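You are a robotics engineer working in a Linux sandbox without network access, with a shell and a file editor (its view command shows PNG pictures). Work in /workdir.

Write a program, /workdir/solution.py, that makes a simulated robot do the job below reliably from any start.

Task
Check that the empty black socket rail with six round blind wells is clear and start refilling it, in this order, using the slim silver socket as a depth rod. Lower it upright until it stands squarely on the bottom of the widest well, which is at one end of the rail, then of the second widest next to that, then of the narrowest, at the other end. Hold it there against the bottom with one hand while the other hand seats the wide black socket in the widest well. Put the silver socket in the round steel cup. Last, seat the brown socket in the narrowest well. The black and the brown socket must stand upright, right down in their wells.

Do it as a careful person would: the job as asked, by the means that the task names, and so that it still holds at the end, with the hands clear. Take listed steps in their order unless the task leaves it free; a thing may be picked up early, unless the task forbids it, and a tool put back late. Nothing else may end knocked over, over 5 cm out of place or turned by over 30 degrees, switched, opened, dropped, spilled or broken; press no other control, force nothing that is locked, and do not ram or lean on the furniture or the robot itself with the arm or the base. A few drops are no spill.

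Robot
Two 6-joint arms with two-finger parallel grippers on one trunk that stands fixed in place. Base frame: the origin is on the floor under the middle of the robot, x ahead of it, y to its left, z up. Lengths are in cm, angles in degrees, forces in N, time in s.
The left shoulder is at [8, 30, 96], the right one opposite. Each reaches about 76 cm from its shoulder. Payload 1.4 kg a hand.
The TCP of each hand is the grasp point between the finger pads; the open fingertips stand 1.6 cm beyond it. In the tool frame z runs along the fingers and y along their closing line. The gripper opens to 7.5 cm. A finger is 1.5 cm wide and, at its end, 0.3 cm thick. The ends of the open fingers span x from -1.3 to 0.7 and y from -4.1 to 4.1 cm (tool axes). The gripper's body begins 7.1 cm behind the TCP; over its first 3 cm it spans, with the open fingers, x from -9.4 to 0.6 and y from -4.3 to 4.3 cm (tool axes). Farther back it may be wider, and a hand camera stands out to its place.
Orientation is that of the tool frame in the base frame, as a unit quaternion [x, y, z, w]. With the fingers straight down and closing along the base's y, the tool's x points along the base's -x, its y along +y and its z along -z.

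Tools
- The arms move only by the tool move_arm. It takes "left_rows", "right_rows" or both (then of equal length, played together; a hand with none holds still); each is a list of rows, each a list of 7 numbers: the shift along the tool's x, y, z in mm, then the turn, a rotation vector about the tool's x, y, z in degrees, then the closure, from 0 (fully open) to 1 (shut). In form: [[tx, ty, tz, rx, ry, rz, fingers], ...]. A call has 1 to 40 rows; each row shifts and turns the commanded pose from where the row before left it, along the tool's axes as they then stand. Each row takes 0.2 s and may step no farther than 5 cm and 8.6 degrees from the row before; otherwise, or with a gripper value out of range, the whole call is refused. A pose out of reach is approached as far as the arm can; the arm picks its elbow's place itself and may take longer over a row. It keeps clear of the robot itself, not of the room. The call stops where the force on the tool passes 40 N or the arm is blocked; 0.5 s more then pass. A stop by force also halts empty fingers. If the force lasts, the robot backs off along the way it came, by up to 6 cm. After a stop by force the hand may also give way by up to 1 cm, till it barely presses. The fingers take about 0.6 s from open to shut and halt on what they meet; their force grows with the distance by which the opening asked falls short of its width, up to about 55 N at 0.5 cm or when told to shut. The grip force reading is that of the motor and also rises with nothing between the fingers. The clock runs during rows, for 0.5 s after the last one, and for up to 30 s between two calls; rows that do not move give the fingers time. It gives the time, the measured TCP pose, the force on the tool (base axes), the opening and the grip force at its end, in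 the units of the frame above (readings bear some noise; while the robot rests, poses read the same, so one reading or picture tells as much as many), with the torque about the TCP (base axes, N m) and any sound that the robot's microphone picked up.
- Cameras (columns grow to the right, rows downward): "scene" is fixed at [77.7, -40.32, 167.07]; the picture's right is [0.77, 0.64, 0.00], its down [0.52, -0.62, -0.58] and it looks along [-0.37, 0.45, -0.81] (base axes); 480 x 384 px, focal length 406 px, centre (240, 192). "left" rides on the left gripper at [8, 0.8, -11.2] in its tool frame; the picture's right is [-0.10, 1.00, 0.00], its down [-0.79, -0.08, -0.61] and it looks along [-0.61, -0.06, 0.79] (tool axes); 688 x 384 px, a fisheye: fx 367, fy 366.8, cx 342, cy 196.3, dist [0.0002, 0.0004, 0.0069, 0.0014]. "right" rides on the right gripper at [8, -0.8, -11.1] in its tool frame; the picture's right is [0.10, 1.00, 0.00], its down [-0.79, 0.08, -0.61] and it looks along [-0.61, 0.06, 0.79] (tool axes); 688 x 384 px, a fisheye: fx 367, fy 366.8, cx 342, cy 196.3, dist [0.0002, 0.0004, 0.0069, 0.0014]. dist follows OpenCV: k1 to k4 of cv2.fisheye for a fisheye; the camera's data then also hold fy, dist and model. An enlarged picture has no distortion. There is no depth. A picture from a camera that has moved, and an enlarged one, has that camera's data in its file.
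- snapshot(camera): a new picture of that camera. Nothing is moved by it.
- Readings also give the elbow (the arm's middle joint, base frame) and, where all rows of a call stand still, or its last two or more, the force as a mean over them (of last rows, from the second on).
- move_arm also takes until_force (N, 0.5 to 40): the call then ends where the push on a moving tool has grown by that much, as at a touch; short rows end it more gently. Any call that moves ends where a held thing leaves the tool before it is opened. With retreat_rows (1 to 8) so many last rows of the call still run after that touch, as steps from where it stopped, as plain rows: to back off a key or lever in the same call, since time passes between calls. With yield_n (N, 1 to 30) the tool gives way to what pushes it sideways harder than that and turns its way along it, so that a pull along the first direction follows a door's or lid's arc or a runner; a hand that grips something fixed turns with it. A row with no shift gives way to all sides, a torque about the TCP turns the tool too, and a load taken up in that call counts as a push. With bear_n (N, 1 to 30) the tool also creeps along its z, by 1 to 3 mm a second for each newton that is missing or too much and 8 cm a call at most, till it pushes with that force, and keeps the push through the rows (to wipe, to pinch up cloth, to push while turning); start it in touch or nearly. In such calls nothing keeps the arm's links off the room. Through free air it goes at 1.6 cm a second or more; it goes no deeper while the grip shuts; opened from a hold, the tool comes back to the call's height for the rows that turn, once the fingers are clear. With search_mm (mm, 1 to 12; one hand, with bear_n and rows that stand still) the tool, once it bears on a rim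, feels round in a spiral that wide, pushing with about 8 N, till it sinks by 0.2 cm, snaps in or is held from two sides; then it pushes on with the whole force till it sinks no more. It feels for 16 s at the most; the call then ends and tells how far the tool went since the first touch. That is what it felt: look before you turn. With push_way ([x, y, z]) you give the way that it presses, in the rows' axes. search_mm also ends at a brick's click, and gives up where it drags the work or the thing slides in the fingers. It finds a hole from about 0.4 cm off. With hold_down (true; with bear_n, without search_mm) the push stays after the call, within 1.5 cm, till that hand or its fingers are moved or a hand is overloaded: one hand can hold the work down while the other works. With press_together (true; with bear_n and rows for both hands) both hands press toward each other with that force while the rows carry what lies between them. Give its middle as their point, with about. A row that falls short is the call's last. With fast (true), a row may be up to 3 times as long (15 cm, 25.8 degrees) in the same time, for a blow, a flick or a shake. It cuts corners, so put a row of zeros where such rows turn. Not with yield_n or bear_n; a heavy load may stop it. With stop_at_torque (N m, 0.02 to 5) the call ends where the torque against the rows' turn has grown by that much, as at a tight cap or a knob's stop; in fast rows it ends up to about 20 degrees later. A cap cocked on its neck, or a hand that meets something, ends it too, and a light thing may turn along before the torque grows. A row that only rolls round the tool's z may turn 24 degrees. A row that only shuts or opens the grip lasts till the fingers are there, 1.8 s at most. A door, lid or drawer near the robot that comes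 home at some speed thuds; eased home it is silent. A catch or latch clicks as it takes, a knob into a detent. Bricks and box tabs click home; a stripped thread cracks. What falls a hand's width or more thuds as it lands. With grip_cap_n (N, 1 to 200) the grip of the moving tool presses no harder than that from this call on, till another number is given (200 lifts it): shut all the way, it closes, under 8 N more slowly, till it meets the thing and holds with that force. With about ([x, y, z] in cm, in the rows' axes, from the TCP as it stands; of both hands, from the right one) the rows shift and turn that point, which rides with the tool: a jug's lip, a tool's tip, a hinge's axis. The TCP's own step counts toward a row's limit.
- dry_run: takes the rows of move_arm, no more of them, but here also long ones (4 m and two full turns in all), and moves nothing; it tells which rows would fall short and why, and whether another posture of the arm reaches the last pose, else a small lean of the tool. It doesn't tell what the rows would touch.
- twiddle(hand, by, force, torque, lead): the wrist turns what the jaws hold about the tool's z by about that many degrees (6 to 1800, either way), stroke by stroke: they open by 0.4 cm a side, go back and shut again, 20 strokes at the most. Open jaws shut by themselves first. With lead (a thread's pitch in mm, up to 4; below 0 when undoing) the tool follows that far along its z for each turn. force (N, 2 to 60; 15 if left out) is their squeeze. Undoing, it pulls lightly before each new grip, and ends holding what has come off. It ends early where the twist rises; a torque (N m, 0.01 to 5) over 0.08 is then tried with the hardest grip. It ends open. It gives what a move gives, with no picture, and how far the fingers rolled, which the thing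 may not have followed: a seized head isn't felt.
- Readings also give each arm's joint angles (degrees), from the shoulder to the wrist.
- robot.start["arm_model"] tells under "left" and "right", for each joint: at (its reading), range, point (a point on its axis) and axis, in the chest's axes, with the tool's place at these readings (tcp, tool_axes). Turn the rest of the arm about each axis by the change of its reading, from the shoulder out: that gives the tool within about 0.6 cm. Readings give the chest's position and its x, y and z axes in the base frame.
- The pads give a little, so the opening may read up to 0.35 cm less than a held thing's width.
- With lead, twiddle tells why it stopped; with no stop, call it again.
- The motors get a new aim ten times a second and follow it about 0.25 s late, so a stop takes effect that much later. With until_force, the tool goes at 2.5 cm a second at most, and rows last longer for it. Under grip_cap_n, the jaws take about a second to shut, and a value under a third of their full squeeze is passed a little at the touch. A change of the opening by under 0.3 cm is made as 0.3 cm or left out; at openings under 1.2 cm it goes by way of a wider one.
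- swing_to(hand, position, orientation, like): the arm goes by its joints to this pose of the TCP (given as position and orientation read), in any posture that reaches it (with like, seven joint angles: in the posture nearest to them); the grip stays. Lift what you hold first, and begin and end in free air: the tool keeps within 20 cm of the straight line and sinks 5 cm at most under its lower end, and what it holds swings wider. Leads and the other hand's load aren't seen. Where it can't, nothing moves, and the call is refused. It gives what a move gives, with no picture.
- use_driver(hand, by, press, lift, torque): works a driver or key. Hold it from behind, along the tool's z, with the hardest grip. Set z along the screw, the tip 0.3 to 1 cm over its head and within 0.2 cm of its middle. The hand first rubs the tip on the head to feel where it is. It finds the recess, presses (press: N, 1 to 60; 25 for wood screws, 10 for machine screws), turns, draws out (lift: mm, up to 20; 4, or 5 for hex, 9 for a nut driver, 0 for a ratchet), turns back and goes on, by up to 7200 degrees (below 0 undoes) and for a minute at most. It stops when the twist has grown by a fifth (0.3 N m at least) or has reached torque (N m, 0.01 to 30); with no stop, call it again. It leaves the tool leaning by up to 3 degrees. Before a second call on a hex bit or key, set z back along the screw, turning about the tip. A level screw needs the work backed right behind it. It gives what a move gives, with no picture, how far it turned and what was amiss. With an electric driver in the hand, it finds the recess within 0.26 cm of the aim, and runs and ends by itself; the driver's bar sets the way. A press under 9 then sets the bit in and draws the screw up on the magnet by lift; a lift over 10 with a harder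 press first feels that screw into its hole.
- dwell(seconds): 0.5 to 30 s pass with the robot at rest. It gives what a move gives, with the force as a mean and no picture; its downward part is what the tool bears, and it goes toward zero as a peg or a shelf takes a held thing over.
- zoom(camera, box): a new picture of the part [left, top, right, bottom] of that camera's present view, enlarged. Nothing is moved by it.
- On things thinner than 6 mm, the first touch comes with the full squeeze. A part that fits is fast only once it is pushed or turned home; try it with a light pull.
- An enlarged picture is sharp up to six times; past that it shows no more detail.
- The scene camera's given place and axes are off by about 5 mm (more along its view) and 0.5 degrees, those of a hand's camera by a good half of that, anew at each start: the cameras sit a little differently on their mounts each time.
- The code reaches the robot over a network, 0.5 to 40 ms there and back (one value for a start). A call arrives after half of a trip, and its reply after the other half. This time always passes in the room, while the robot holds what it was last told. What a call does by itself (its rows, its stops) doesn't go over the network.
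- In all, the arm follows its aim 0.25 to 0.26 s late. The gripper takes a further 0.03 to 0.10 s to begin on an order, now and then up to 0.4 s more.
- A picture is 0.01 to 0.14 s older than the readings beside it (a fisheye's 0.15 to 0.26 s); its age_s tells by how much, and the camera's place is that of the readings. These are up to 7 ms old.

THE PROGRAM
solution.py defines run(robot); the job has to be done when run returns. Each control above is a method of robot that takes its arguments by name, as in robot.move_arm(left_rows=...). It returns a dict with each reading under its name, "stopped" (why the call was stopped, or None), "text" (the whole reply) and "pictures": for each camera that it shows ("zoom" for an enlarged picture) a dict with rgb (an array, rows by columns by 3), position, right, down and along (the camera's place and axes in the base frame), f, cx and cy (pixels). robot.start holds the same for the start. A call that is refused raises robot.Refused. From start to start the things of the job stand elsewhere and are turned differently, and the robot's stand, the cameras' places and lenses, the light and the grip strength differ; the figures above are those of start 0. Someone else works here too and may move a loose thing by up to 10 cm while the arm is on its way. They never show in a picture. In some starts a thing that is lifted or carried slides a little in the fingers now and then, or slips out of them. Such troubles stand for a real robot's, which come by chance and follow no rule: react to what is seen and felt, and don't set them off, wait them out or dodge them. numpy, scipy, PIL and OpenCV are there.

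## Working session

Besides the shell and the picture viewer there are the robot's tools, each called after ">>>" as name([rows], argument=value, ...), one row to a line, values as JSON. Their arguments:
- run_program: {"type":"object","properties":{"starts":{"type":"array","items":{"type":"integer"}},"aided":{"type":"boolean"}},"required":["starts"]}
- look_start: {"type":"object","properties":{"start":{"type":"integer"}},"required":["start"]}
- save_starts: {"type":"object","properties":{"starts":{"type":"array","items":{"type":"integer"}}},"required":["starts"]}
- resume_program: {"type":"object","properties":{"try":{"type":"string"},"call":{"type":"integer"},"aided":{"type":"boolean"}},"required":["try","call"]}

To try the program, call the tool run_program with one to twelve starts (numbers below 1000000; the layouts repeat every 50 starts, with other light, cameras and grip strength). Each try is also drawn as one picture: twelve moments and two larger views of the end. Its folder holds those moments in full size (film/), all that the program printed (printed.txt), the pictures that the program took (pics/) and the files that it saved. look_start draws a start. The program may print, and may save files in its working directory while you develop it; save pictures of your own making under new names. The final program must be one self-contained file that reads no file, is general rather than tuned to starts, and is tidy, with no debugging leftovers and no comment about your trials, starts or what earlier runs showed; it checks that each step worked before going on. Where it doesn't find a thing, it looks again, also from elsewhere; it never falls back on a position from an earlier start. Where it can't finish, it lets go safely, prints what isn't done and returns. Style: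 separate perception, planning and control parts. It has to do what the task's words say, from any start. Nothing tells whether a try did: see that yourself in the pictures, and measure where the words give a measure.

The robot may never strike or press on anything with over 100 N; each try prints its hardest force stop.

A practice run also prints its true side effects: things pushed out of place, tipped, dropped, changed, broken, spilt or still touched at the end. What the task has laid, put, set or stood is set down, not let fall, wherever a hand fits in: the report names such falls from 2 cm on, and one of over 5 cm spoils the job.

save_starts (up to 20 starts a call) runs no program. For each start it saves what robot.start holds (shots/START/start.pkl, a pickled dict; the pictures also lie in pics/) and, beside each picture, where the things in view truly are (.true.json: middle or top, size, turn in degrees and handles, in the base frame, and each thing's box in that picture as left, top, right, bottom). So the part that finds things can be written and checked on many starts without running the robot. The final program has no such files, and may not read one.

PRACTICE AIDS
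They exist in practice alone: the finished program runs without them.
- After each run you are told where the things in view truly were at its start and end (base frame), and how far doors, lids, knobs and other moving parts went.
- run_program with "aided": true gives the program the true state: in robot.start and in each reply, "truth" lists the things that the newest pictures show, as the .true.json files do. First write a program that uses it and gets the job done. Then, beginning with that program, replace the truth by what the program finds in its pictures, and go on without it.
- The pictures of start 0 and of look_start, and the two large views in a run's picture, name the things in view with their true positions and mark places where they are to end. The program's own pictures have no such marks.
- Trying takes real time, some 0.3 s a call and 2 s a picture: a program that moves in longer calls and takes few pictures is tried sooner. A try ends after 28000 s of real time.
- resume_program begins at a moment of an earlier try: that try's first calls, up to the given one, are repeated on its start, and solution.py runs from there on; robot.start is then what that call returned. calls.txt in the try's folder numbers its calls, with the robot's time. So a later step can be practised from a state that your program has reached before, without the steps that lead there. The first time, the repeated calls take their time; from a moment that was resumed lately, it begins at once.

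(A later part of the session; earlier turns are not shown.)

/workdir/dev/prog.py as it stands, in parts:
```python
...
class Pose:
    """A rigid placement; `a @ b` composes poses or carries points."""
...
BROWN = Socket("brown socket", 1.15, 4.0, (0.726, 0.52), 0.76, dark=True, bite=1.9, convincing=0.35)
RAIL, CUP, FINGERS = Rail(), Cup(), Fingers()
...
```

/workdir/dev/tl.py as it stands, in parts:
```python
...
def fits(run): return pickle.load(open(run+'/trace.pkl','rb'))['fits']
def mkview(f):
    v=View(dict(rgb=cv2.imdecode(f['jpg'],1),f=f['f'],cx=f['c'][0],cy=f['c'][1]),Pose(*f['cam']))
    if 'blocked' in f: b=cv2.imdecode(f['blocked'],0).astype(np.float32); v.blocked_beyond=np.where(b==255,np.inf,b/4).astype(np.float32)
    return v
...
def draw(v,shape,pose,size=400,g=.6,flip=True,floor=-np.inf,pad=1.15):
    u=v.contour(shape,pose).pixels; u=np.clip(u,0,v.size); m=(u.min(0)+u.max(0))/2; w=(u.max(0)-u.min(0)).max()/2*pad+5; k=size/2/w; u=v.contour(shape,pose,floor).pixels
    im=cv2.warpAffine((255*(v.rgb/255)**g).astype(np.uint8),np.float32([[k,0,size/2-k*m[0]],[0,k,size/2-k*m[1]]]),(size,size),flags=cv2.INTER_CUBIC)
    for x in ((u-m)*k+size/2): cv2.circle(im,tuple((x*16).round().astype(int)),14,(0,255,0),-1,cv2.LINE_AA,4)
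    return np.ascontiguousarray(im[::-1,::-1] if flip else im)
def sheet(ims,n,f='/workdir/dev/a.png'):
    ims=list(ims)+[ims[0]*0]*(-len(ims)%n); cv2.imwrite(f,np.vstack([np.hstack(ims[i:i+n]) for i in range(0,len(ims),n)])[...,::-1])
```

View /workdir/runs/025_start107/film.png

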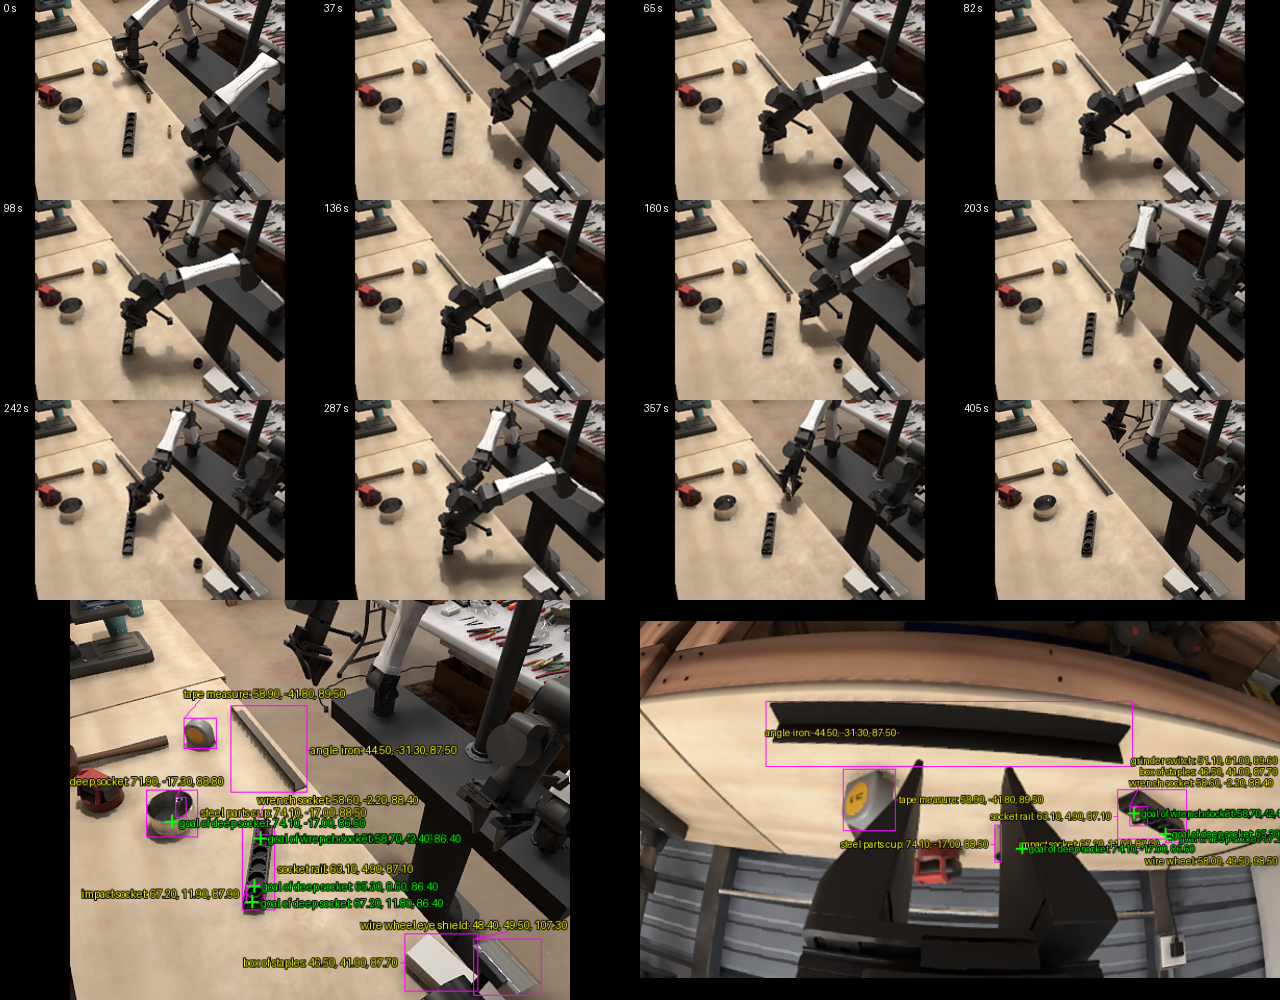

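```bash
cd /workdir; cat dev/tl.py; grep -h "steel  sc" runs/02[45]*/trace.txt | cut -c1-110
```

```text
import sys,pickle,time,glob; sys.path.insert(0,'/workdir/dev'); from prog import *
np.set_printoptions(suppress=True,precision=3,linewidth=200)
N={'silver socket':'deep socket','black socket':'impact socket','brown socket':'wrench socket','socket rail':'socket rail','steel cup':'steel parts cup'}
SH={s.name:s for s in (SILVER,BLACK,BROWN,RAIL,CUP)}
def fits(run): return pickle.load(open(run+'/trace.pkl','rb'))['fits']
def mkview(f):
    v=View(dict(rgb=cv2.imdecode(f['jpg'],1),f=f['f'],cx=f['c'][0],cy=f['c'][1]),Pose(*f['cam']))
    if 'blocked' in f: b=cv2.imdecode(f['blocked'],0).astype(np.float32); v.blocked_beyond=np.where(b==255,np.inf,b/4).astype(np.float32)
    return v
def mkbelief(f): p,R,c,pv=f['belief']; return Belief(Pose(p,R),c,pv)
def truepose(f,name=None):
    t=f['truth'][N[name or f['shape']]]; return Pose([*t['centre'][:2],86],yaw(t['yaw']+180))
def draw(v,shape,pose,size=400,g=.6,flip=True,floor=-np.inf,pad=1.15):
    u=v.contour(shape,pose).pixels; u=np.clip(u,0,v.size); m=(u.min(0)+u.max(0))/2; w=(u.max(0)-u.min(0)).max()/2*pad+5; k=size/2/w; u=v.contour(shape,pose,floor).pixels
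    im=cv2.warpAffine((255*(v.rgb/255)**g).astype(np.uint8),np.float32([[k,0,size/2-k*m[0]],[0,k,size/2-k*m[1]]]),(size,size),flags=cv2.INTER_CUBIC)
    for x in ((u-m)*k+size/2): cv2.circle(im,tuple((x*16).round().astype(int)),14,(0,255,0),-1,cv2.LINE_AA,4)
    return np.ascontiguousarray(im[::-1,::-1] if flip else im)
def sheet(ims,n,f='/workdir/dev/a.png'):
    ims=list(ims)+[ims[0]*0]*(-len(ims)%n); cv2.imwrite(f,np.vstack([np.hstack(ims[i:i+n]) for i in range(0,len(ims),n)])[...,::-1])
  298 sight r steel  sc 0.62 sh 1.00 ppc  30 tipz 93.17 d [ 0.02  0.25 -0.04] [0.1 0.3 0. ] err [ 0.1  -0.56 -
  301 sight r steel  sc 0.65 sh 0.87 ppc  51 tipz 93.13 d [-0.68 -0.14  0.01] [ 0.2 -0.1  0. ] err [-0.58 -0.7
  303 sight r steel  sc 0.55 sh 0.84 ppc  50 tipz 91.58 d [ 0.06 -0.29 -0.01] [ 0.1 -0.   0. ] err [-0.53 -0.9
  299 sight r steel  sc 0.66 sh 0.93 ppc  23 tipz 93.05 d [-0.54 -0.5   0.21] [ 1.3  1.1 -0. ] err [0.63 0.19 
  303 sight r steel  sc 0.62 sh 0.86 ppc  45 tipz 93.68 d [0.04 0.   0.03] [0.1 0.1 0. ] err [0.65 0.2  0.64] 
  305 sight r steel  sc 0.61 sh 0.92 ppc  44 tipz 91.60 d [-0.04 -0.03 -0.01] [ 0.1 -0.  -0. ] err [0.62 0.18 
  261 sight r steel  sc 0.65 sh 0.94 ppc  25 tipz 93.37 d [ 0.03  0.   -0.07] [ 0.4  0.8 -0. ] err [-0.67  0.7
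  264 sight r steel  sc 0.61 sh 0.88 ppc  46 tipz 93.43 d [ 0.02  0.02 -0.03] [ 0.2 -0.  -0. ] err [-0.64  0.8
  267 sight r steel  sc 0.62 sh 0.92 ppc  41 tipz 91.21 d [ 0.01 -0.12  0.09] [ 0.1 -0.1  0. ] err [-0.64  0.6
  243 sight r steel  sc 0.61 sh 1.00 ppc  28 tipz 94.24 d [-0.7  -0.45  0.28] [ 0.7 -0.4 -0. ] err [-1.22  0.3
  247 sight r steel  sc 0.63 sh 0.87 ppc  49 tipz 93.11 d [-0.19 -0.35 -0.  ] [-0.2  0.4  0. ] err [-1.37 -0.0
  250 sight r steel  sc 0.56 sh 0.86 ppc  50 tipz 91.34 d [-0.12 -0.09 -0.05] [-0.2  0.1  0. ] err [-1.5  -0.1
  255 sight r steel  sc 0.66 sh 0.94 ppc  28 tipz 93.13 d [ 0.24 -0.06 -0.08] [-0.5  0.8  0. ] err [-0.75 -0.1
  258 sight r steel  sc 0.68 sh 0.82 ppc  48 tipz 93.38 d [ 0.01 -0.01 -0.01] [-0.   0.3  0. ] err [-0.74 -0.2
  261 sight r steel  sc 0.65 sh 0.87 ppc  44 tipz 91.62 d [-0.03 -0.03  0.1 ] [ 0.  -0.2 -0. ] err [-0.77 -0.2
  245 sight r steel  sc 0.64 sh 1.00 ppc  28 tipz 93.82 d [-0.1  -0.1  -0.03] [-0.1  0.9  0. ] err [-0.75  1.2
  250 sight r steel  sc 0.71 sh 0.83 ppc  48 tipz 93.18 d [ 0.03  0.01 -0.04] [ 0.1 -0.1 -0. ] err [-0.72  1.2
  253 sight r steel  sc 0.70 sh 0.87 ppc  47 tipz 91.35 d [ 0.1  -0.08 -0.06] [ 0.1 -0.  -0. ] err [-0.62  1.1
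  235 sight r steel  sc 0.62 sh 0.93 ppc  25 tipz 94.25 d [-0.37 -0.61  0.11] [-0.5 -0.4  0. ] err [-0.98  1.0
  238 sight r steel  sc 0.61 sh 0.88 ppc  45 tipz 93.19 d [ 0.02 -0.16 -0.05] [-0.  -0.1 -0. ] err [-0.95  0.8
  242 sight r steel  sc 0.55 sh 0.94 ppc  42 tipz 91.58 d [-0.24 -0.04  0.  ] [-0.8 -0.7  0. ] err [-1.19  0.8
  259 sight r steel  sc 0.65 sh 0.94 ppc  30 tipz 93.50 d [-0.11  0.14  0.06] [-0.5  0.  -0. ] err [-0.31 -0.4
  261 sight r steel  sc 0.71 sh 0.81 ppc  51 tipz 93.49 d [ 0.   -0.   -0.01] [ 0. -0.  0.] err [-0.3  -0.47  
  263 sight r steel  sc 0.69 sh 0.87 ppc  45 tipz 91.15 d [-0.03  0.   -0.05] [ 0.   0.1 -0. ] err [-0.33 -0.4
  310 sight r steel  sc 0.64 sh 1.00 ppc  29 tipz 93.29 d [0.44 0.1  0.01] [-0.1  0.7  0. ] err [ 0.04 -0.78 -
  316 sight r steel  sc 0.68 sh 0.84 ppc  48 tipz 92.79 d [ 0.02 -0.04 -0.08] [-0.1  0.1  0. ] err [ 0.05 -0.8
  319 sight r steel  sc 0.62 sh 0.88 ppc  44 tipz 91.69 d [-0.   -0.13  0.07] [-0.  -0.1 -0. ] err [ 0.06 -0.9
  241 sight r steel  sc 0.58 sh 0.94 ppc  25 tipz 93.18 d [0.25 0.91 0.09] [-0.  -0.1 -0. ] err [ 1.16  1.03 -
  246 sight r steel  sc 0.57 sh 0.88 ppc  44 tipz 93.45 d [-0.31 -0.08  0.15] [ 0.1 -0.  -0. ] err [0.86 0.94 
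  249 sight r steel  sc 0.57 sh 0.88 ppc  43 tipz 91.77 d [ 0.03 -0.02 -0.  ] [0.  0.1 0. ] err [0.89 0.92 0.1
  257 sight r steel  sc 0.63 sh 1.00 ppc  29 tipz 93.36 d [ 0.21  0.21 -0.17] [ 0.3  0.4 -0. ] err [ 0.72 -0.5
  262 sight r steel  sc 0.68 sh 0.87 ppc  47 tipz 93.39 d [-0.31 -0.16 -0.07] [ 0.2  0.6 -0. ] err [ 0.43 -0.6
  267 sight r steel  sc 0.65 sh 0.84 ppc  46 tipz 91.52 d [ 0.02 -0.24  0.03] [-0.  -0.1  0. ] err [ 0.46 -0.9
  264 sight r steel  sc 0.66 sh 0.93 ppc  27 tipz 93.50 d [-0.09  1.05 -0.03] [-0.6  0.5 -0. ] err [-0.33  1.4
  267 sight r steel  sc 0.70 sh 0.85 ppc  47 tipz 93.00 d [-0.06 -0.05  0.02] [0.2 0.1 0. ] err [-0.38  1.38 -
  270 sight r steel  sc 0.67 sh 0.90 ppc  44 tipz 91.48 d [-0.04 -0.05  0.03] [0.1 0.1 0. ] err [-0.43  1.34 -
  243 sight r steel  sc 0.66 sh 0.93 ppc  24 tipz 93.05 d [-0.48 -0.31  0.15] [ 1.2  1.3 -0. ] err [0.66 0.39 
  247 sight r steel  sc 0.61 sh 0.89 ppc  46 tipz 93.14 d [-0.   -0.16  0.02] [-0.  0. -0.] err [0.65 0.23 0.6
  250 sight r steel  sc 0.62 sh 0.92 ppc  43 tipz 91.69 d [-0.04 -0.03  0.01] [ 0.1 -0.  -0. ] err [0.6  0.2  
  255 sight r steel  sc 0.56 sh 0.93 ppc  25 tipz 93.65 d [ 0.2   0.11 -0.04] [ 0.7  0.7 -0. ] err [ 0.38 -0.4
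  258 sight r steel  sc 0.52 sh 0.90 ppc  45 tipz 93.33 d [-0.02  0.   -0.05] [ 0.1 -0.2  0. ] err [ 0.36 -0.4
  261 sight r steel  sc 0.52 sh 0.90 ppc  41 tipz 91.10 d [-0.   -0.06  0.06] [ 0.1  0.1 -0. ] err [ 0.35 -0.4
  240 sight r steel  sc 0.65 sh 1.00 ppc  27 tipz 93.30 d [ 0.08  0.48 -0.11] [ 0.6  0.4 -0. ] err [-0.25 -0.4
  243 sight r steel  sc 0.67 sh 0.83 ppc  49 tipz 93.01 d [ 0.04  0.03 -0.06] [0.  0.1 0. ] err [-0.2  -0.44 -
  246 sight r steel  sc 0.59 sh 0.87 ppc  47 tipz 91.29 d [-0.13 -0.29  0.1 ] [ 0.5 -0.2 -0. ] err [-0.34 -0.7
  258 sight r steel  sc 0.58 sh 0.93 ppc  25 tipz 93.35 d [ 0.02  0.29 -0.05] [-0.6 -0.3  0. ] err [-0.48  0.6
  261 sight r steel  sc 0.50 sh 0.90 ppc  46 tipz 93.36 d [ 0.01 -0.01 -0.01] [ 0.1 -0.2  0. ] err [-0.47  0.5
  265 sight r steel  sc 0.49 sh 0.91 ppc  42 tipz 91.52 d [-0.01  0.02 -0.02] [-0.  -0.2  0. ] err [-0.48  0.6
  248 sight r steel  sc 0.63 sh 1.00 ppc  28 tipz 93.79 d [-0.03 -0.61  0.49] [-0.8 -0.5 -0. ] err [-1.53 -0.9
  252 sight r steel  sc 0.65 sh 0.88 ppc  49 tipz 93.28 d [-0.78 -0.55  0.11] [-0.1 -0.1 -0. ] err [-2.31 -1.4
  254 sight r steel  sc 0.67 sh 0.87 ppc  51 tipz 92.43 d [0.33 0.07 0.87] [ 0.2 -1.3 -0. ] err [-1.97 -1.4   
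  243 sight r steel  sc 0.56 sh 0.94 ppc  25 tipz 93.62 d [0.73 1.11 0.06] [-0.5 -0.7  0. ] err [ 0.86 -1.25 -
  246 sight r steel  sc 0.50 sh 0.92 ppc  44 tipz 93.32 d [0.02 0.06 0.05] [ 0.3 -0.  -0. ] err [ 0.85 -1.2  -
  249 sight r steel  sc 0.49 sh 0.90 ppc  42 tipz 91.65 d [-0.05 -0.07  0.07] [ 0.1  0.1 -0. ] err [ 0.81 -1.2
  266 sight r steel  sc 0.66 sh 0.92 ppc  30 tipz 93.49 d [ 0.53  0.45 -0.08] [-0.6  0.6 -0. ] err [ 1.27 -0.3
  270 sight r steel  sc 0.67 sh 0.85 ppc  45 tipz 92.63 d [-0.02 -0.05 -0.07] [-0.1  0.  -0. ] err [ 1.26 -0.3
  273 sight r steel  sc 0.68 sh 0.87 ppc  44 tipz 91.50 d [ 0.02 -0.11  0.01] [ 0.  -0.2 -0. ] err [ 1.28 -0.4
  276 sight r steel  sc 0.63 sh 0.94 ppc  23 tipz 92.25 d [-0.23  0.23 -0.  ] [0.1 1.1 0. ] err [ 0.32  0.77 -
  280 sight r steel  sc 0.57 sh 0.88 ppc  46 tipz 92.88 d [ 0.03 -0.06 -0.04] [0.1 0.1 0. ] err [ 0.36  0.71 -
  283 sight r steel  sc 0.58 sh 0.89 ppc  43 tipz 91.78 d [-0.04 -0.07  0.02] [-0.  -0.1 -0. ] err [ 0.33  0.6
  276 sight r steel  sc 0.65 sh 0.94 ppc  26 tipz 93.24 d [-0.17  0.78 -0.05] [-0.1  1.   0. ] err [ 0.57  0.6
  279 sight r steel  sc 0.64 sh 0.87 ppc  46 tipz 93.20 d [-0.    0.01  0.04] [ 0.1 -0.   0. ] err [ 0.57  0.6
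  281 sight r steel  sc 0.58 sh 0.93 ppc  44 tipz 91.71 d [-0.   -0.02  0.06] [ 0. -0. -0.] err [ 0.58  0.62 -
  245 sight r steel  sc 0.61 sh 0.94 ppc  26 tipz 93.81 d [ 0.31  0.07 -0.04] [-0.7 -0.5 -0. ] err [-0.28 -0.2
  248 sight r steel  sc 0.64 sh 0.86 ppc  47 tipz 93.41 d [-0.01 -0.01  0.02] [-0.   0.1  0. ] err [-0.29 -0.2
  252 sight r steel  sc 0.60 sh 0.94 ppc  41 tipz 90.91 d [ 0.03 -0.24 -0.14] [-0.  -0.2 -0. ] err [-0.27 -0.4
  232 sight r steel  sc 0.61 sh 0.94 ppc  24 tipz 93.39 d [ 0.08 -0.5   0.01] [0.  1.3 0. ] err [-0.29  0.33  
  234 sight r steel  sc 0.60 sh 0.85 ppc  47 tipz 93.44 d [-0.02 -0.09  0.06] [0.3 0.3 0. ] err [-0.31  0.24  
  236 sight r steel  sc 0.61 sh 0.88 ppc  44 tipz 91.81 d [ 0.01 -0.11 -0.03] [-0.1 -0.  -0. ] err [-0.3   0.1
  498 sight r steel  sc 0.66 sh 0.94 ppc  25 tipz 92.97 d [0.28 0.42 0.2 ] [0.3 1.1 0. ] err [ 0.42  0.23 -0.2
  502 sight r steel  sc 0.63 sh 0.86 ppc  46 tipz 92.94 d [ 0.04  0.01 -0.04] [-0.1 -0.2  0. ] err [ 0.47  0.2
  505 sight r steel  sc 0.64 sh 0.91 ppc  43 tipz 91.33 d [-0.01 -0.03  0.03] [ 0. -0. -0.] err [ 0.46  0.22 -
```

```bash
cd /workdir; cat > /tmp/v.py <<'E'
import sys; sys.path.insert(0,'/workdir/dev')
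from tl import *
ims=[]
for r,ns in (('runs/025_start107',(248,252,254)),('runs/024_start101',(298,301,303))):
  for f in fits(r):
    if f['kind']=='sight' and f['n'] in ns:
        v=mkview(f); ims.append(draw(v,CUP,Pose(*f['pose']),size=520,g=.8))
sheet(ims,3)
E
python3 /tmp/v.py
```

```text
(no output)
```

View /workdir/dev/a.png

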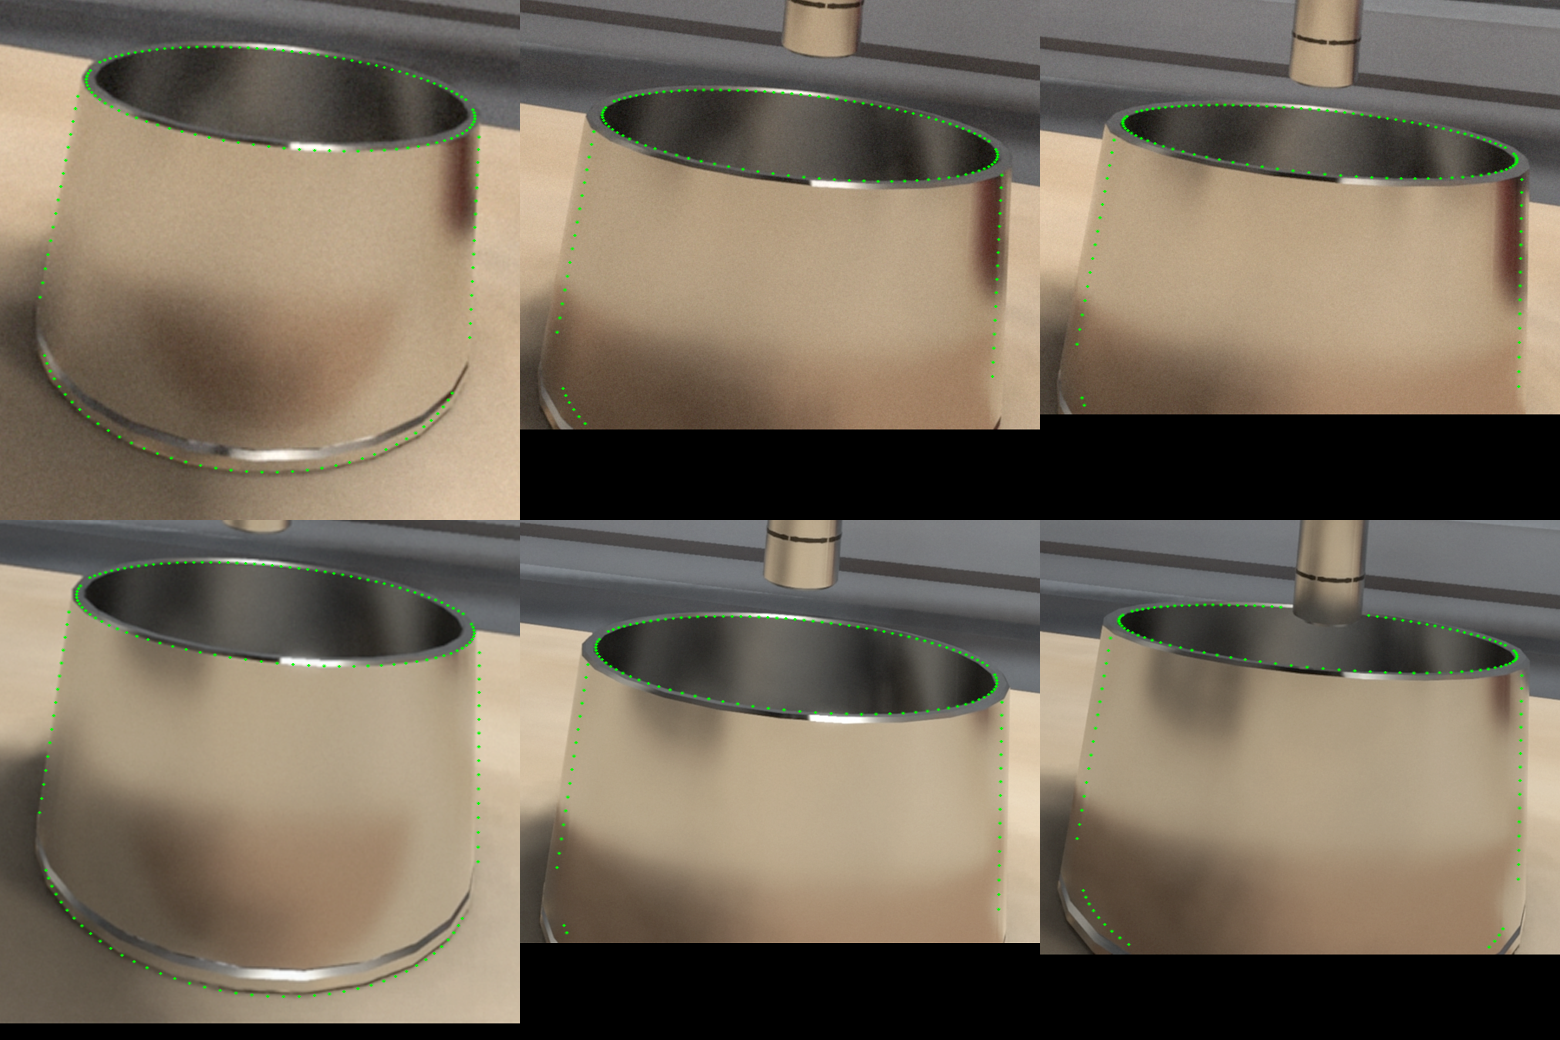

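```bash
cd /workdir; sed -n '/END sound right/,/END seat left/p' runs/025_start106/trace.txt | cut -c1-200 | head -24; echo; sed -n '/END sound right/,$p' runs/025_start109/trace.txt | cut -c1-200 | grep -vE "grip  |ramp" | sed -n '10,75p'
```

```text
168 END sound right t=208.4 silver socket [48.7 -7.5 88.9] 1 rel [-8.65 -0.03  0.4 ] silver [-8.65 -0.03  0.4 ] 1 
  plan black socket [38.41 22.17 86.  ] cost 0.27 tilt 33 slant -0 bite 1.9
  170 sight l black  sc 0.74 sh 1.00 ppc  40 tipz 97.60 d [-0.05  0.03  0.28] [-0.4 -0.4  0. ] err [-0.7   0.55  0.05] [ 2.3 -0.1  1.5] 
  plan black socket [38.41 22.17 86.  ] cost 0.27 tilt 33 slant -0 bite 1.9
  173 sight l black  sc 0.03 sh 1.00 ppc  80 tipz 92.76 d [0. 0. 0.] [0. 0. 0.] err [-0.7   0.56  0.07] [ 2.3 -0.1  1.5] FAIL
173 END pick left t=217.1 silver socket [48.7 -7.4 88.9] 0 rel [-8.56  0.02  0.4 ] silver [-8.56  0.02  0.4 ] 0 EXC
MISHAP 173 Mishap: the black socket is not where it was.
  184 find socket rail (array([52.7 ,  0.49, 86.  ]), array([-0.,  0.,  1.])) true [53.   0.  87.1] 0 -120.0 sc 0.77 sh 1.00 next 0.56
  184 find steel cup (array([ 58.15, -26.03,  86.  ]), array([0., 0., 1.])) true [ 58.5 -26.4  88.5] 0 26.0 sc 0.84 sh 1.00 next 0.25
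  184 find black socket (array([49.17, -6.57, 87.59]), array([ 0.5 ,  0.87, -0.  ])) true [34.3 13.9 87.5] 0 57.0 sc 0.57 sh 1.00 next 0.60
  184 find brown socket (array([ 41.18, -15.59,  88.  ]), array([-0., -0.,  1.])) true [ 41.6 -16.   88. ] 0 5.0 sc 0.53 sh 1.00 next 0.26
  plan black socket [48.42 -7.87 87.59] (inf, None)
  shunt None
185 END pick left t=252.5 silver socket [48.8 -7.4 88.9] 0 rel [-8.56  0.02  0.4 ] silver [-8.56  0.02  0.4 ] 0 EXC
MISHAP 185 Mishap: the left hand has no way to take the black socket.
  196 find socket rail (array([52.73,  0.51, 86.  ]), array([-0.,  0.,  1.])) true [53.1  0.  87.1] 0 -120.0 sc 0.77 sh 1.00 next 0.56
  196 find steel cup (array([ 58.15, -26.03,  86.  ]), array([0., 0., 1.])) true [ 58.5 -26.4  88.5] 0 26.0 sc 0.84 sh 1.00 next 0.24
  196 find black socket (array([33.93, 14.44, 87.5 ]), array([0., 0., 1.])) true [34.3 13.9 87.5] 0 57.0 sc 0.73 sh 1.00 next 0.49
  196 find brown socket (array([ 41.18, -15.59,  88.  ]), array([-0., -0.,  1.])) true [ 41.6 -16.   88. ] 0 5.0 sc 0.53 sh 1.00 next 0.40
  plan black socket [33.93 14.44 86.  ] cost 0.27 tilt 33 slant -0 bite 1.9
  198 sight l black  sc 0.78 sh 1.00 ppc  34 tipz 97.23 d [-0.59  0.35  0.  ] [-0.4  0.1  0. ] err [-0.77  0.61  0.02] [ 1.2 -0.2  0.3] 
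  plan black socket [33.93 14.44 86.  ] cost 0.27 tilt 33 slant -0 bite 1.9
  202 sight l black  sc 0.71 sh 1.00 ppc  81 tipz 92.61 d [ 0.1   0.01 -0.04] [ 0.1  0.1 -0. ] err [-0.67  0.63 -0.  ] [ 1.2 -0.   0.3] 
  205 sight l black  sc 0.72 sh 1.00 ppc  94 tipz 90.44 d [ 0.05  0.03 -0.01] [ 0.   0.1 -0. ] err [-0.62  0.66 -0.01] [1.2 0.1 0.3] 

185 END pick left t=224.7 black socket [42.2  4.7 89.4] 1 rel [-1.38 11.79  1.9 ] silver [-8.56  0.02  0.4 ] 0 
  185 sink r 0 calls load [-1.04 -0.48 -1.94] miss [ 0. -0.  0.] 0.0
  188 sight r socket sc 0.80 sh 0.45 ppc  52 tipz 86.39 d [-0.02 -0.01 -0.01] [0.1 0.1 0. ] err [ 0.96 -2.16 -0.83] [-0.8  4.4  1.4] 
  193 sight l socket sc 0.87 sh 0.72 ppc  30 tipz 90.38 d [-0.24 -0.21 -0.09] [ 0.4  1.2 -0.1] err [ 0.64 -1.65  0.32] [ 0.4 -1.8 -0.1] 
  197 sight l socket sc 0.89 sh 0.56 ppc  44 tipz 89.93 d [ 0.02  0.   -0.01] [ 0.1  0.2 -0.1] err [ 0.66 -1.64  0.36] [ 0.5 -1.5 -0. ] 
  200 sight l socket sc 0.87 sh 0.53 ppc  46 tipz 89.36 d [ 0.04  0.05 -0.02] [-0.1  0.1  0.1] err [ 0.69 -1.59  0.36] [ 0.5 -1.5 -0.1] 
  207 sink l 7 calls load [0. 0. 0.] miss [-0.02 -0.   -1.06] 0.3
  211 sink l 4 calls load [-0.14  0.1  -0.67] miss [-0.15  0.09 -0.76] 0.7
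  215 sight l socket sc 0.83 sh 0.57 ppc  41 tipz 91.66 d [-0.13  0.24 -0.12] [-0.1  0.1  0.5] err [ 0.56 -1.35  0.25] [ 0.3 -1.4 -0.6] 
  216 seat? black socket sc 0.71/0.71 sh 0.38 lean 0.3 [ 0.06  0.13 -0.28] [True, False]
216 END seat left t=258.5 black socket [57.2  7.1 87.9] 0 rel [ 8.2 -0.   0.4] silver [-8.56  0.02  0.4 ] 0 EXC
MISHAP 216 Mishap: the black socket does not stand right down in its well.
  219 sight l socket sc 0.83 sh 0.67 ppc  31 tipz 93.59 d [ 0.28 -0.59  0.25] [-0.5 -0.8  0.4] err [ 0.6 -1.4  0.4] [ 0.1 -1.8 -0.7] 
  220 seat? black socket sc 0.67/0.66 sh 0.39 lean 0.1 [ 0.1   0.13 -0.09] [True, True]
  232 find socket rail None true [53.1  0.  87.1] 0 -120.0 sc 0.52 sh 1.00 next 0.40
  232 find steel cup (array([ 47.75, -26.38,  86.  ]), array([ 0., -0.,  1.])) true [ 46.8 -25.2  88.5] 0 78.0 sc 0.72 sh 1.00 next 0.21
  232 find brown socket (array([ 58.2 , -16.71,  88.  ]), array([-0., -0.,  1.])) true [ 57.2 -15.6  88. ] 0 -119.0 sc 0.76 sh 1.00 next 0.30
  233 sight l socket sc 0.87 sh 0.52 ppc  49 tipz 93.63 d [-0.02 -0.05  0.04] [ 0.  0. -0.] err [ 0.59 -1.44  0.44] [ 0.1 -1.7 -0.7] 
  234 seat? black socket sc 0.68/0.67 sh 0.39 lean 0.0 [ 0.1   0.11 -0.09] [True, True]
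  243 sight r steel  sc 0.56 sh 0.94 ppc  25 tipz 93.62 d [0.73 1.11 0.06] [-0.5 -0.7  0. ] err [ 0.86 -1.25 -0.75] [-0.3  3.7  1.2] 
  246 sight r steel  sc 0.50 sh 0.92 ppc  44 tipz 93.32 d [0.02 0.06 0.05] [ 0.3 -0.  -0. ] err [ 0.85 -1.2  -0.73] [-0.6  3.7  1.3] 
  249 sight r steel  sc 0.49 sh 0.90 ppc  42 tipz 91.65 d [-0.05 -0.07  0.07] [ 0.1  0.1 -0. ] err [ 0.81 -1.27 -0.65] [-0.7  3.7  1.4] 
  257 sink r 7 calls load [-0.55 -0.02 -0.9 ] miss [-0.12  0.    0.06] 0.5
260 END put_in_cup right t=314.1 silver socket [ 46.9 -25.3  88.8] 0 rel [-25.01  -7.28   0.3 ] silver [-25.01  -7.28   0.3 ] 0 
  plan brown socket [ 58.2  -16.71  86.  ] cost 0.00 tilt 24 slant 0 bite 1.9
  264 sight r brown  sc 0.68 sh 1.00 ppc  55 tipz 98.49 d [-0.26 -0.55 -0.12] [-0.2 -0.5 -0. ] err [ 0.75 -1.67 -0.76] [-0.4  3.3  1.2] 
  plan brown socket [ 58.2  -16.71  86.  ] cost 0.05 tilt 24 slant 0 bite 1.9
  267 sight r brown  sc 0.04 sh 1.00 ppc  74 tipz 93.73 d [0. 0. 0.] [0. 0. 0.] err [ 0.73 -1.68 -0.77] [-0.4  3.3  1.2] FAIL
267 END pick right t=323.8 silver socket [ 46.9 -25.3  88.8] 0 rel [-25.01  -7.28   0.3 ] silver [-25.01  -7.28   0.3 ] 0 EXC
MISHAP 267 Mishap: the brown socket is not where it was.
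  280 find socket rail None true [53.1  0.  87.1] 0 -120.0 sc 0.36 sh 1.00 next 0.42
  280 find steel cup (array([ 47.77, -26.38,  86.  ]), array([ 0., -0.,  1.])) true [ 46.8 -25.2  88.5] 0 78.0 sc 0.67 sh 1.00 next 0.21
  280 find brown socket (array([ 50.93, -18.92,  88.  ]), array([-0., -0.,  1.])) true [ 49.9 -17.8  88. ] 0 -119.0 sc 0.57 sh 1.00 next 0.40
  plan brown socket [ 50.93 -18.92  86.  ] cost 0.40 tilt 24 slant 40 bite 1.9
  282 sight r brown  sc 0.45 sh 1.00 ppc  34 tipz 97.25 d [-0.24 -0.92  0.38] [0.9 3.1 0. ] err [ 0.72 -1.43 -0.1 ] [-3.   3.1  2. ] 
  plan brown socket [ 50.93 -18.92  86.  ] cost 0.40 tilt 24 slant 40 bite 1.9
  287 sight r brown  sc 0.32 sh 1.00 ppc  74 tipz 93.70 d [0. 0. 0.] [0. 0. 0.] err [ 0.73 -1.43 -0.04] [-3.   3.1  2. ] FAIL
287 END pick right t=364.0 silver socket [ 46.9 -25.3  88.8] 0 rel [-25.01  -7.28   0.3 ] silver [-25.01  -7.28   0.3 ] 0 EXC
MISHAP 287 Mishap: the brown socket is not where it was.
  300 find socket rail None true [53.1  0.  87.1] 0 -120.0 sc 0.39 sh 1.00 next 0.38
  300 find steel cup (array([ 47.79, -26.37,  86.  ]), array([-0.,  0.,  1.])) true [ 46.8 -25.2  88.5] 0 78.0 sc 0.70 sh 1.00 next 0.19
  300 find brown socket None true [ 49.9 -17.8  88. ] 0 -119.0 sc 0.46 sh 1.00 next 0.43
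  303 find brown socket (array([ 50.43, -17.97,  88.  ]), array([-0., -0.,  1.])) true [ 49.9 -17.8  88. ] 0 -119.0 sc 0.72 sh 1.00 next 0.31
  plan brown socket [ 50.43 -17.97  86.  ] cost 0.28 tilt 24 slant 25 bite 1.9
  305 sight r brown  sc 0.43 sh 1.00 ppc  36 tipz 97.59 d [-0.14  0.63 -0.43] [-1.5  0.4 -0. ] err [ 0.06 -0.31 -0.46] [-1.   3.1  0.8] 
  plan brown socket [ 50.43 -17.97  86.  ] cost 0.28 tilt 24 slant 25 bite 1.9
  309 sight r brown  sc 0.37 sh 1.00 ppc  76 tipz 93.66 d [ 0.19 -0.25 -0.11] [0.7 0.4 0. ] err [ 0.26 -0.55 -0.58] [-1.8  3.   1.1] 
  311 sight r brown  sc 0.36 sh 1.00 ppc  86 tipz 91.41 d [0. 0. 0.] [0. 0. 0.] err [ 0.26 -0.55 -0.57] [-1.8  3.   1.1] FAIL
311 END pick right t=410.2 silver socket [ 46.9 -25.3  88.8] 0 rel [-25.01  -7.28   0.3 ] silver [-25.01  -7.28   0.3 ] 0 EXC
MISHAP 311 Mishap: the brown socket is not where it was.
  325 find socket rail None true [53.1  0.  87.1] 0 -120.0 sc 0.38 sh 1.00 next 0.38
  325 find steel cup (array([ 47.79, -26.36,  86.  ]), array([-0.,  0.,  1.])) true [ 46.8 -25.2  88.5] 0 78.0 sc 0.70 sh 1.00 next 0.23
  325 find brown socket None true [ 49.9 -17.8  88. ] 0 -119.0 sc 0.46 sh 1.00 next 0.45
  328 find brown socket (array([ 50.74, -17.51,  88.  ]), array([-0., -0.,  1.])) true [ 49.9 -17.8  88. ] 0 -119.0 sc 0.74 sh 1.00 next 0.46
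  plan brown socket [ 50.74 -17.51  86.  ] cost 0.14 tilt 24 slant 12 bite 1.9
  330 sight r brown  sc 0.53 sh 1.00 ppc  37 tipz 97.77 d [ 0.44  0.38 -0.19] [-0.6  1.5 -0. ] err [ 0.5   0.02 -0.53] [-1.2  3.4  0.7] 
  plan brown socket [ 50.74 -17.51  86.  ] cost 0.14 tilt 24 slant 12 bite 1.9
  334 sight r brown  sc 0.48 sh 1.00 ppc  75 tipz 93.49 d [ 0.07 -0.25 -0.15] [ 0.  -0.1  0. ] err [ 0.59 -0.21 -0.67] [-1.2  3.3  0.7] 
  336 sight r brown  sc 0.45 sh 1.00 ppc  91 tipz 92.06 d [ 0.06 -0.14  0.  ] [ 0.1 -0.   0. ] err [ 0.64 -0.35 -0.67] [-1.3  3.2  0.8] 
  338 sight r brown  sc 0.42 sh 1.00 ppc  88 tipz 89.46 d [ 0.   -0.06  0.  ] [0.3 0.1 0. ] err [ 0.64 -0.42 -0.67] [-1.6  3.2  0.9] 
  340 sight r brown  sc 0.41 sh 1.00 ppc  97 tipz 88.85 d [ 0.    0.05 -0.01] [ 0.1 -0.   0. ] err [ 0.64 -0.37 -0.67] [-1.7  3.2  0.9] 
  341 sight r brown  sc 0.40 sh 1.00 ppc 104 tipz 88.86 d [-0.01 -0.    0.01] [0. 0. 0.] err [ 0.63 -0.37 -0.67] [-1.7  3.2  1. ] 
346 END pick right t=469.6 brown socket [ 49.9 -17.8  89.8] 0 rel [-17.02  -6.13   1.8 ] silver [-25.01  -7.28   0.3 ] 0 
  351 sight r socket sc 0.79 sh 0.82 ppc  32 tipz 90.71 d [ 0.16 -1.65 -0.28] [-1.3 -0.2 -0.3] err [ 0.79 -2.04 -0.94] [-0.5  3.5  0.6] 
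  354 sight r socket sc 0.82 sh 0.51 ppc  44 tipz 90.43 d [ 0.1  -0.04  0.11] [-0.1  0.6 -0.1] err [ 0.87 -2.08 -0.86] [-0.5  4.1  0.8] 
  357 sight r socket sc 0.80 sh 0.48 ppc  45 tipz 89.09 d [-0.01 -0.07 -0.06] [ 0.   0.3 -0. ] err [ 0.87 -2.14 -0.92] [-0.6  4.3  0.9] 
```

```bash
cd /workdir; cat > /tmp/v.py <<'E'
import sys; sys.path.insert(0,'/workdir/dev')
from tl import *
ims=[]
for r,ns in (('runs/025_start109',(264,282,287,305,309,311,334,341)),):
  for f in fits(r):
    if f['kind']=='sight' and f['n'] in ns:
        v=mkview(f); ims.append(draw(v,BROWN,Pose(*f['pose']),size=400,g=.8,pad=1.6))
sheet(ims,4)
E
python3 /tmp/v.py; for f in $(grep -l "left the tool" runs/0{1,2}*/trace.txt); do echo $f; grep -B3 -A3 "!!.*left the tool" $f | grep -E "END|ramp|!!" | cut -c1-100; done 2>/dev/null | grep -vE "!!" | head -70
```

```text
runs/016_start13/trace.txt
201 END take left t=208.5 black socket [38.  14.9 89.6] 0 rel [ 7.13 27.44  2.1 ] silver [-8.36 -0.3
runs/016_start3/trace.txt
204 END take left t=199.3 black socket [43.7  6.3 88.7] 2 rel [ 2.59 18.12  1.2 ] silver [-8.56  0.0
205 END stand left t=201.5 black socket [43.3  6.1 87.5] 0 rel [ 2.21 18.37  0.  ] silver [-8.51 -0.
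runs/017_start8/trace.txt
142 END take right t=165.6 silver socket [47.1 -3.2 88.5] 0 rel [-8.03 11.64  0.  ] silver [-8.03 11
runs/020_start33/trace.txt
253 END take right t=268.1 brown socket [39.7 -5.3 89.9] 0 rel [-11.27   8.86   1.9 ] silver [-10.38
  253 ramp [4.24 4.43]
254 END seat right t=269.6 brown socket [40.2 -5.3 88. ] 0 rel [-11.02   8.43   0.  ] silver [-10.38
runs/021_start19/trace.txt
593 END take right t=606.9 brown socket [ 60.8 -26.2  90.2] 0 rel [-25.32  -9.45   2.2 ] silver [-3.
  593 ramp [3.   4.43]
runs/022_start0/trace.txt
403 END pick left t=687.3 black socket [48.5 24.1 87.5] 90 rel [16.12 20.28  0.  ] silver [ 7.08 16.
runs/023_start12/trace.txt
130 END pick left t=214.8 silver socket [43.3  0.9 88.9] 89 rel [-15.23   8.18   0.4 ] silver [-15.2
runs/023_start9/trace.txt
141 END pick left t=238.3 silver socket [43.4 -3.8 88.4] 90 rel [-8.09  6.41 -0.1 ] silver [-8.09  6
  143 ramp [3. 3.]
runs/024_start102/trace.txt
197 END pick left t=240.8 black socket [55.6 25.1 87.5] 0 rel [16.16 12.22  0.  ] silver [-8.14 -0.3
runs/025_start102/trace.txt
302 END pick right t=373.8 brown socket [46.4 -9.  90. ] 0 rel [-18.01   3.     2.  ] silver [-31.43
  302 ramp [3.   4.43]
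304 END seat right t=377.0 brown socket [49.  -6.9 88. ] 0 rel [-14.89   1.79   0.  ] silver [-31.43
runs/025_start120/trace.txt
  235 ramp [5.6 5.6]
236 END seat left t=306.2 black socket [67.7 19.2 87.5] 90 rel [14.65  3.03  0.  ] silver [-8.41 -0.
  406 ramp [3.   4.43]
408 END seat left t=575.5 black socket [58.  15.3 87.5] 0 rel [6.42 9.48 0.  ] silver [-8.09 -0.4   
```

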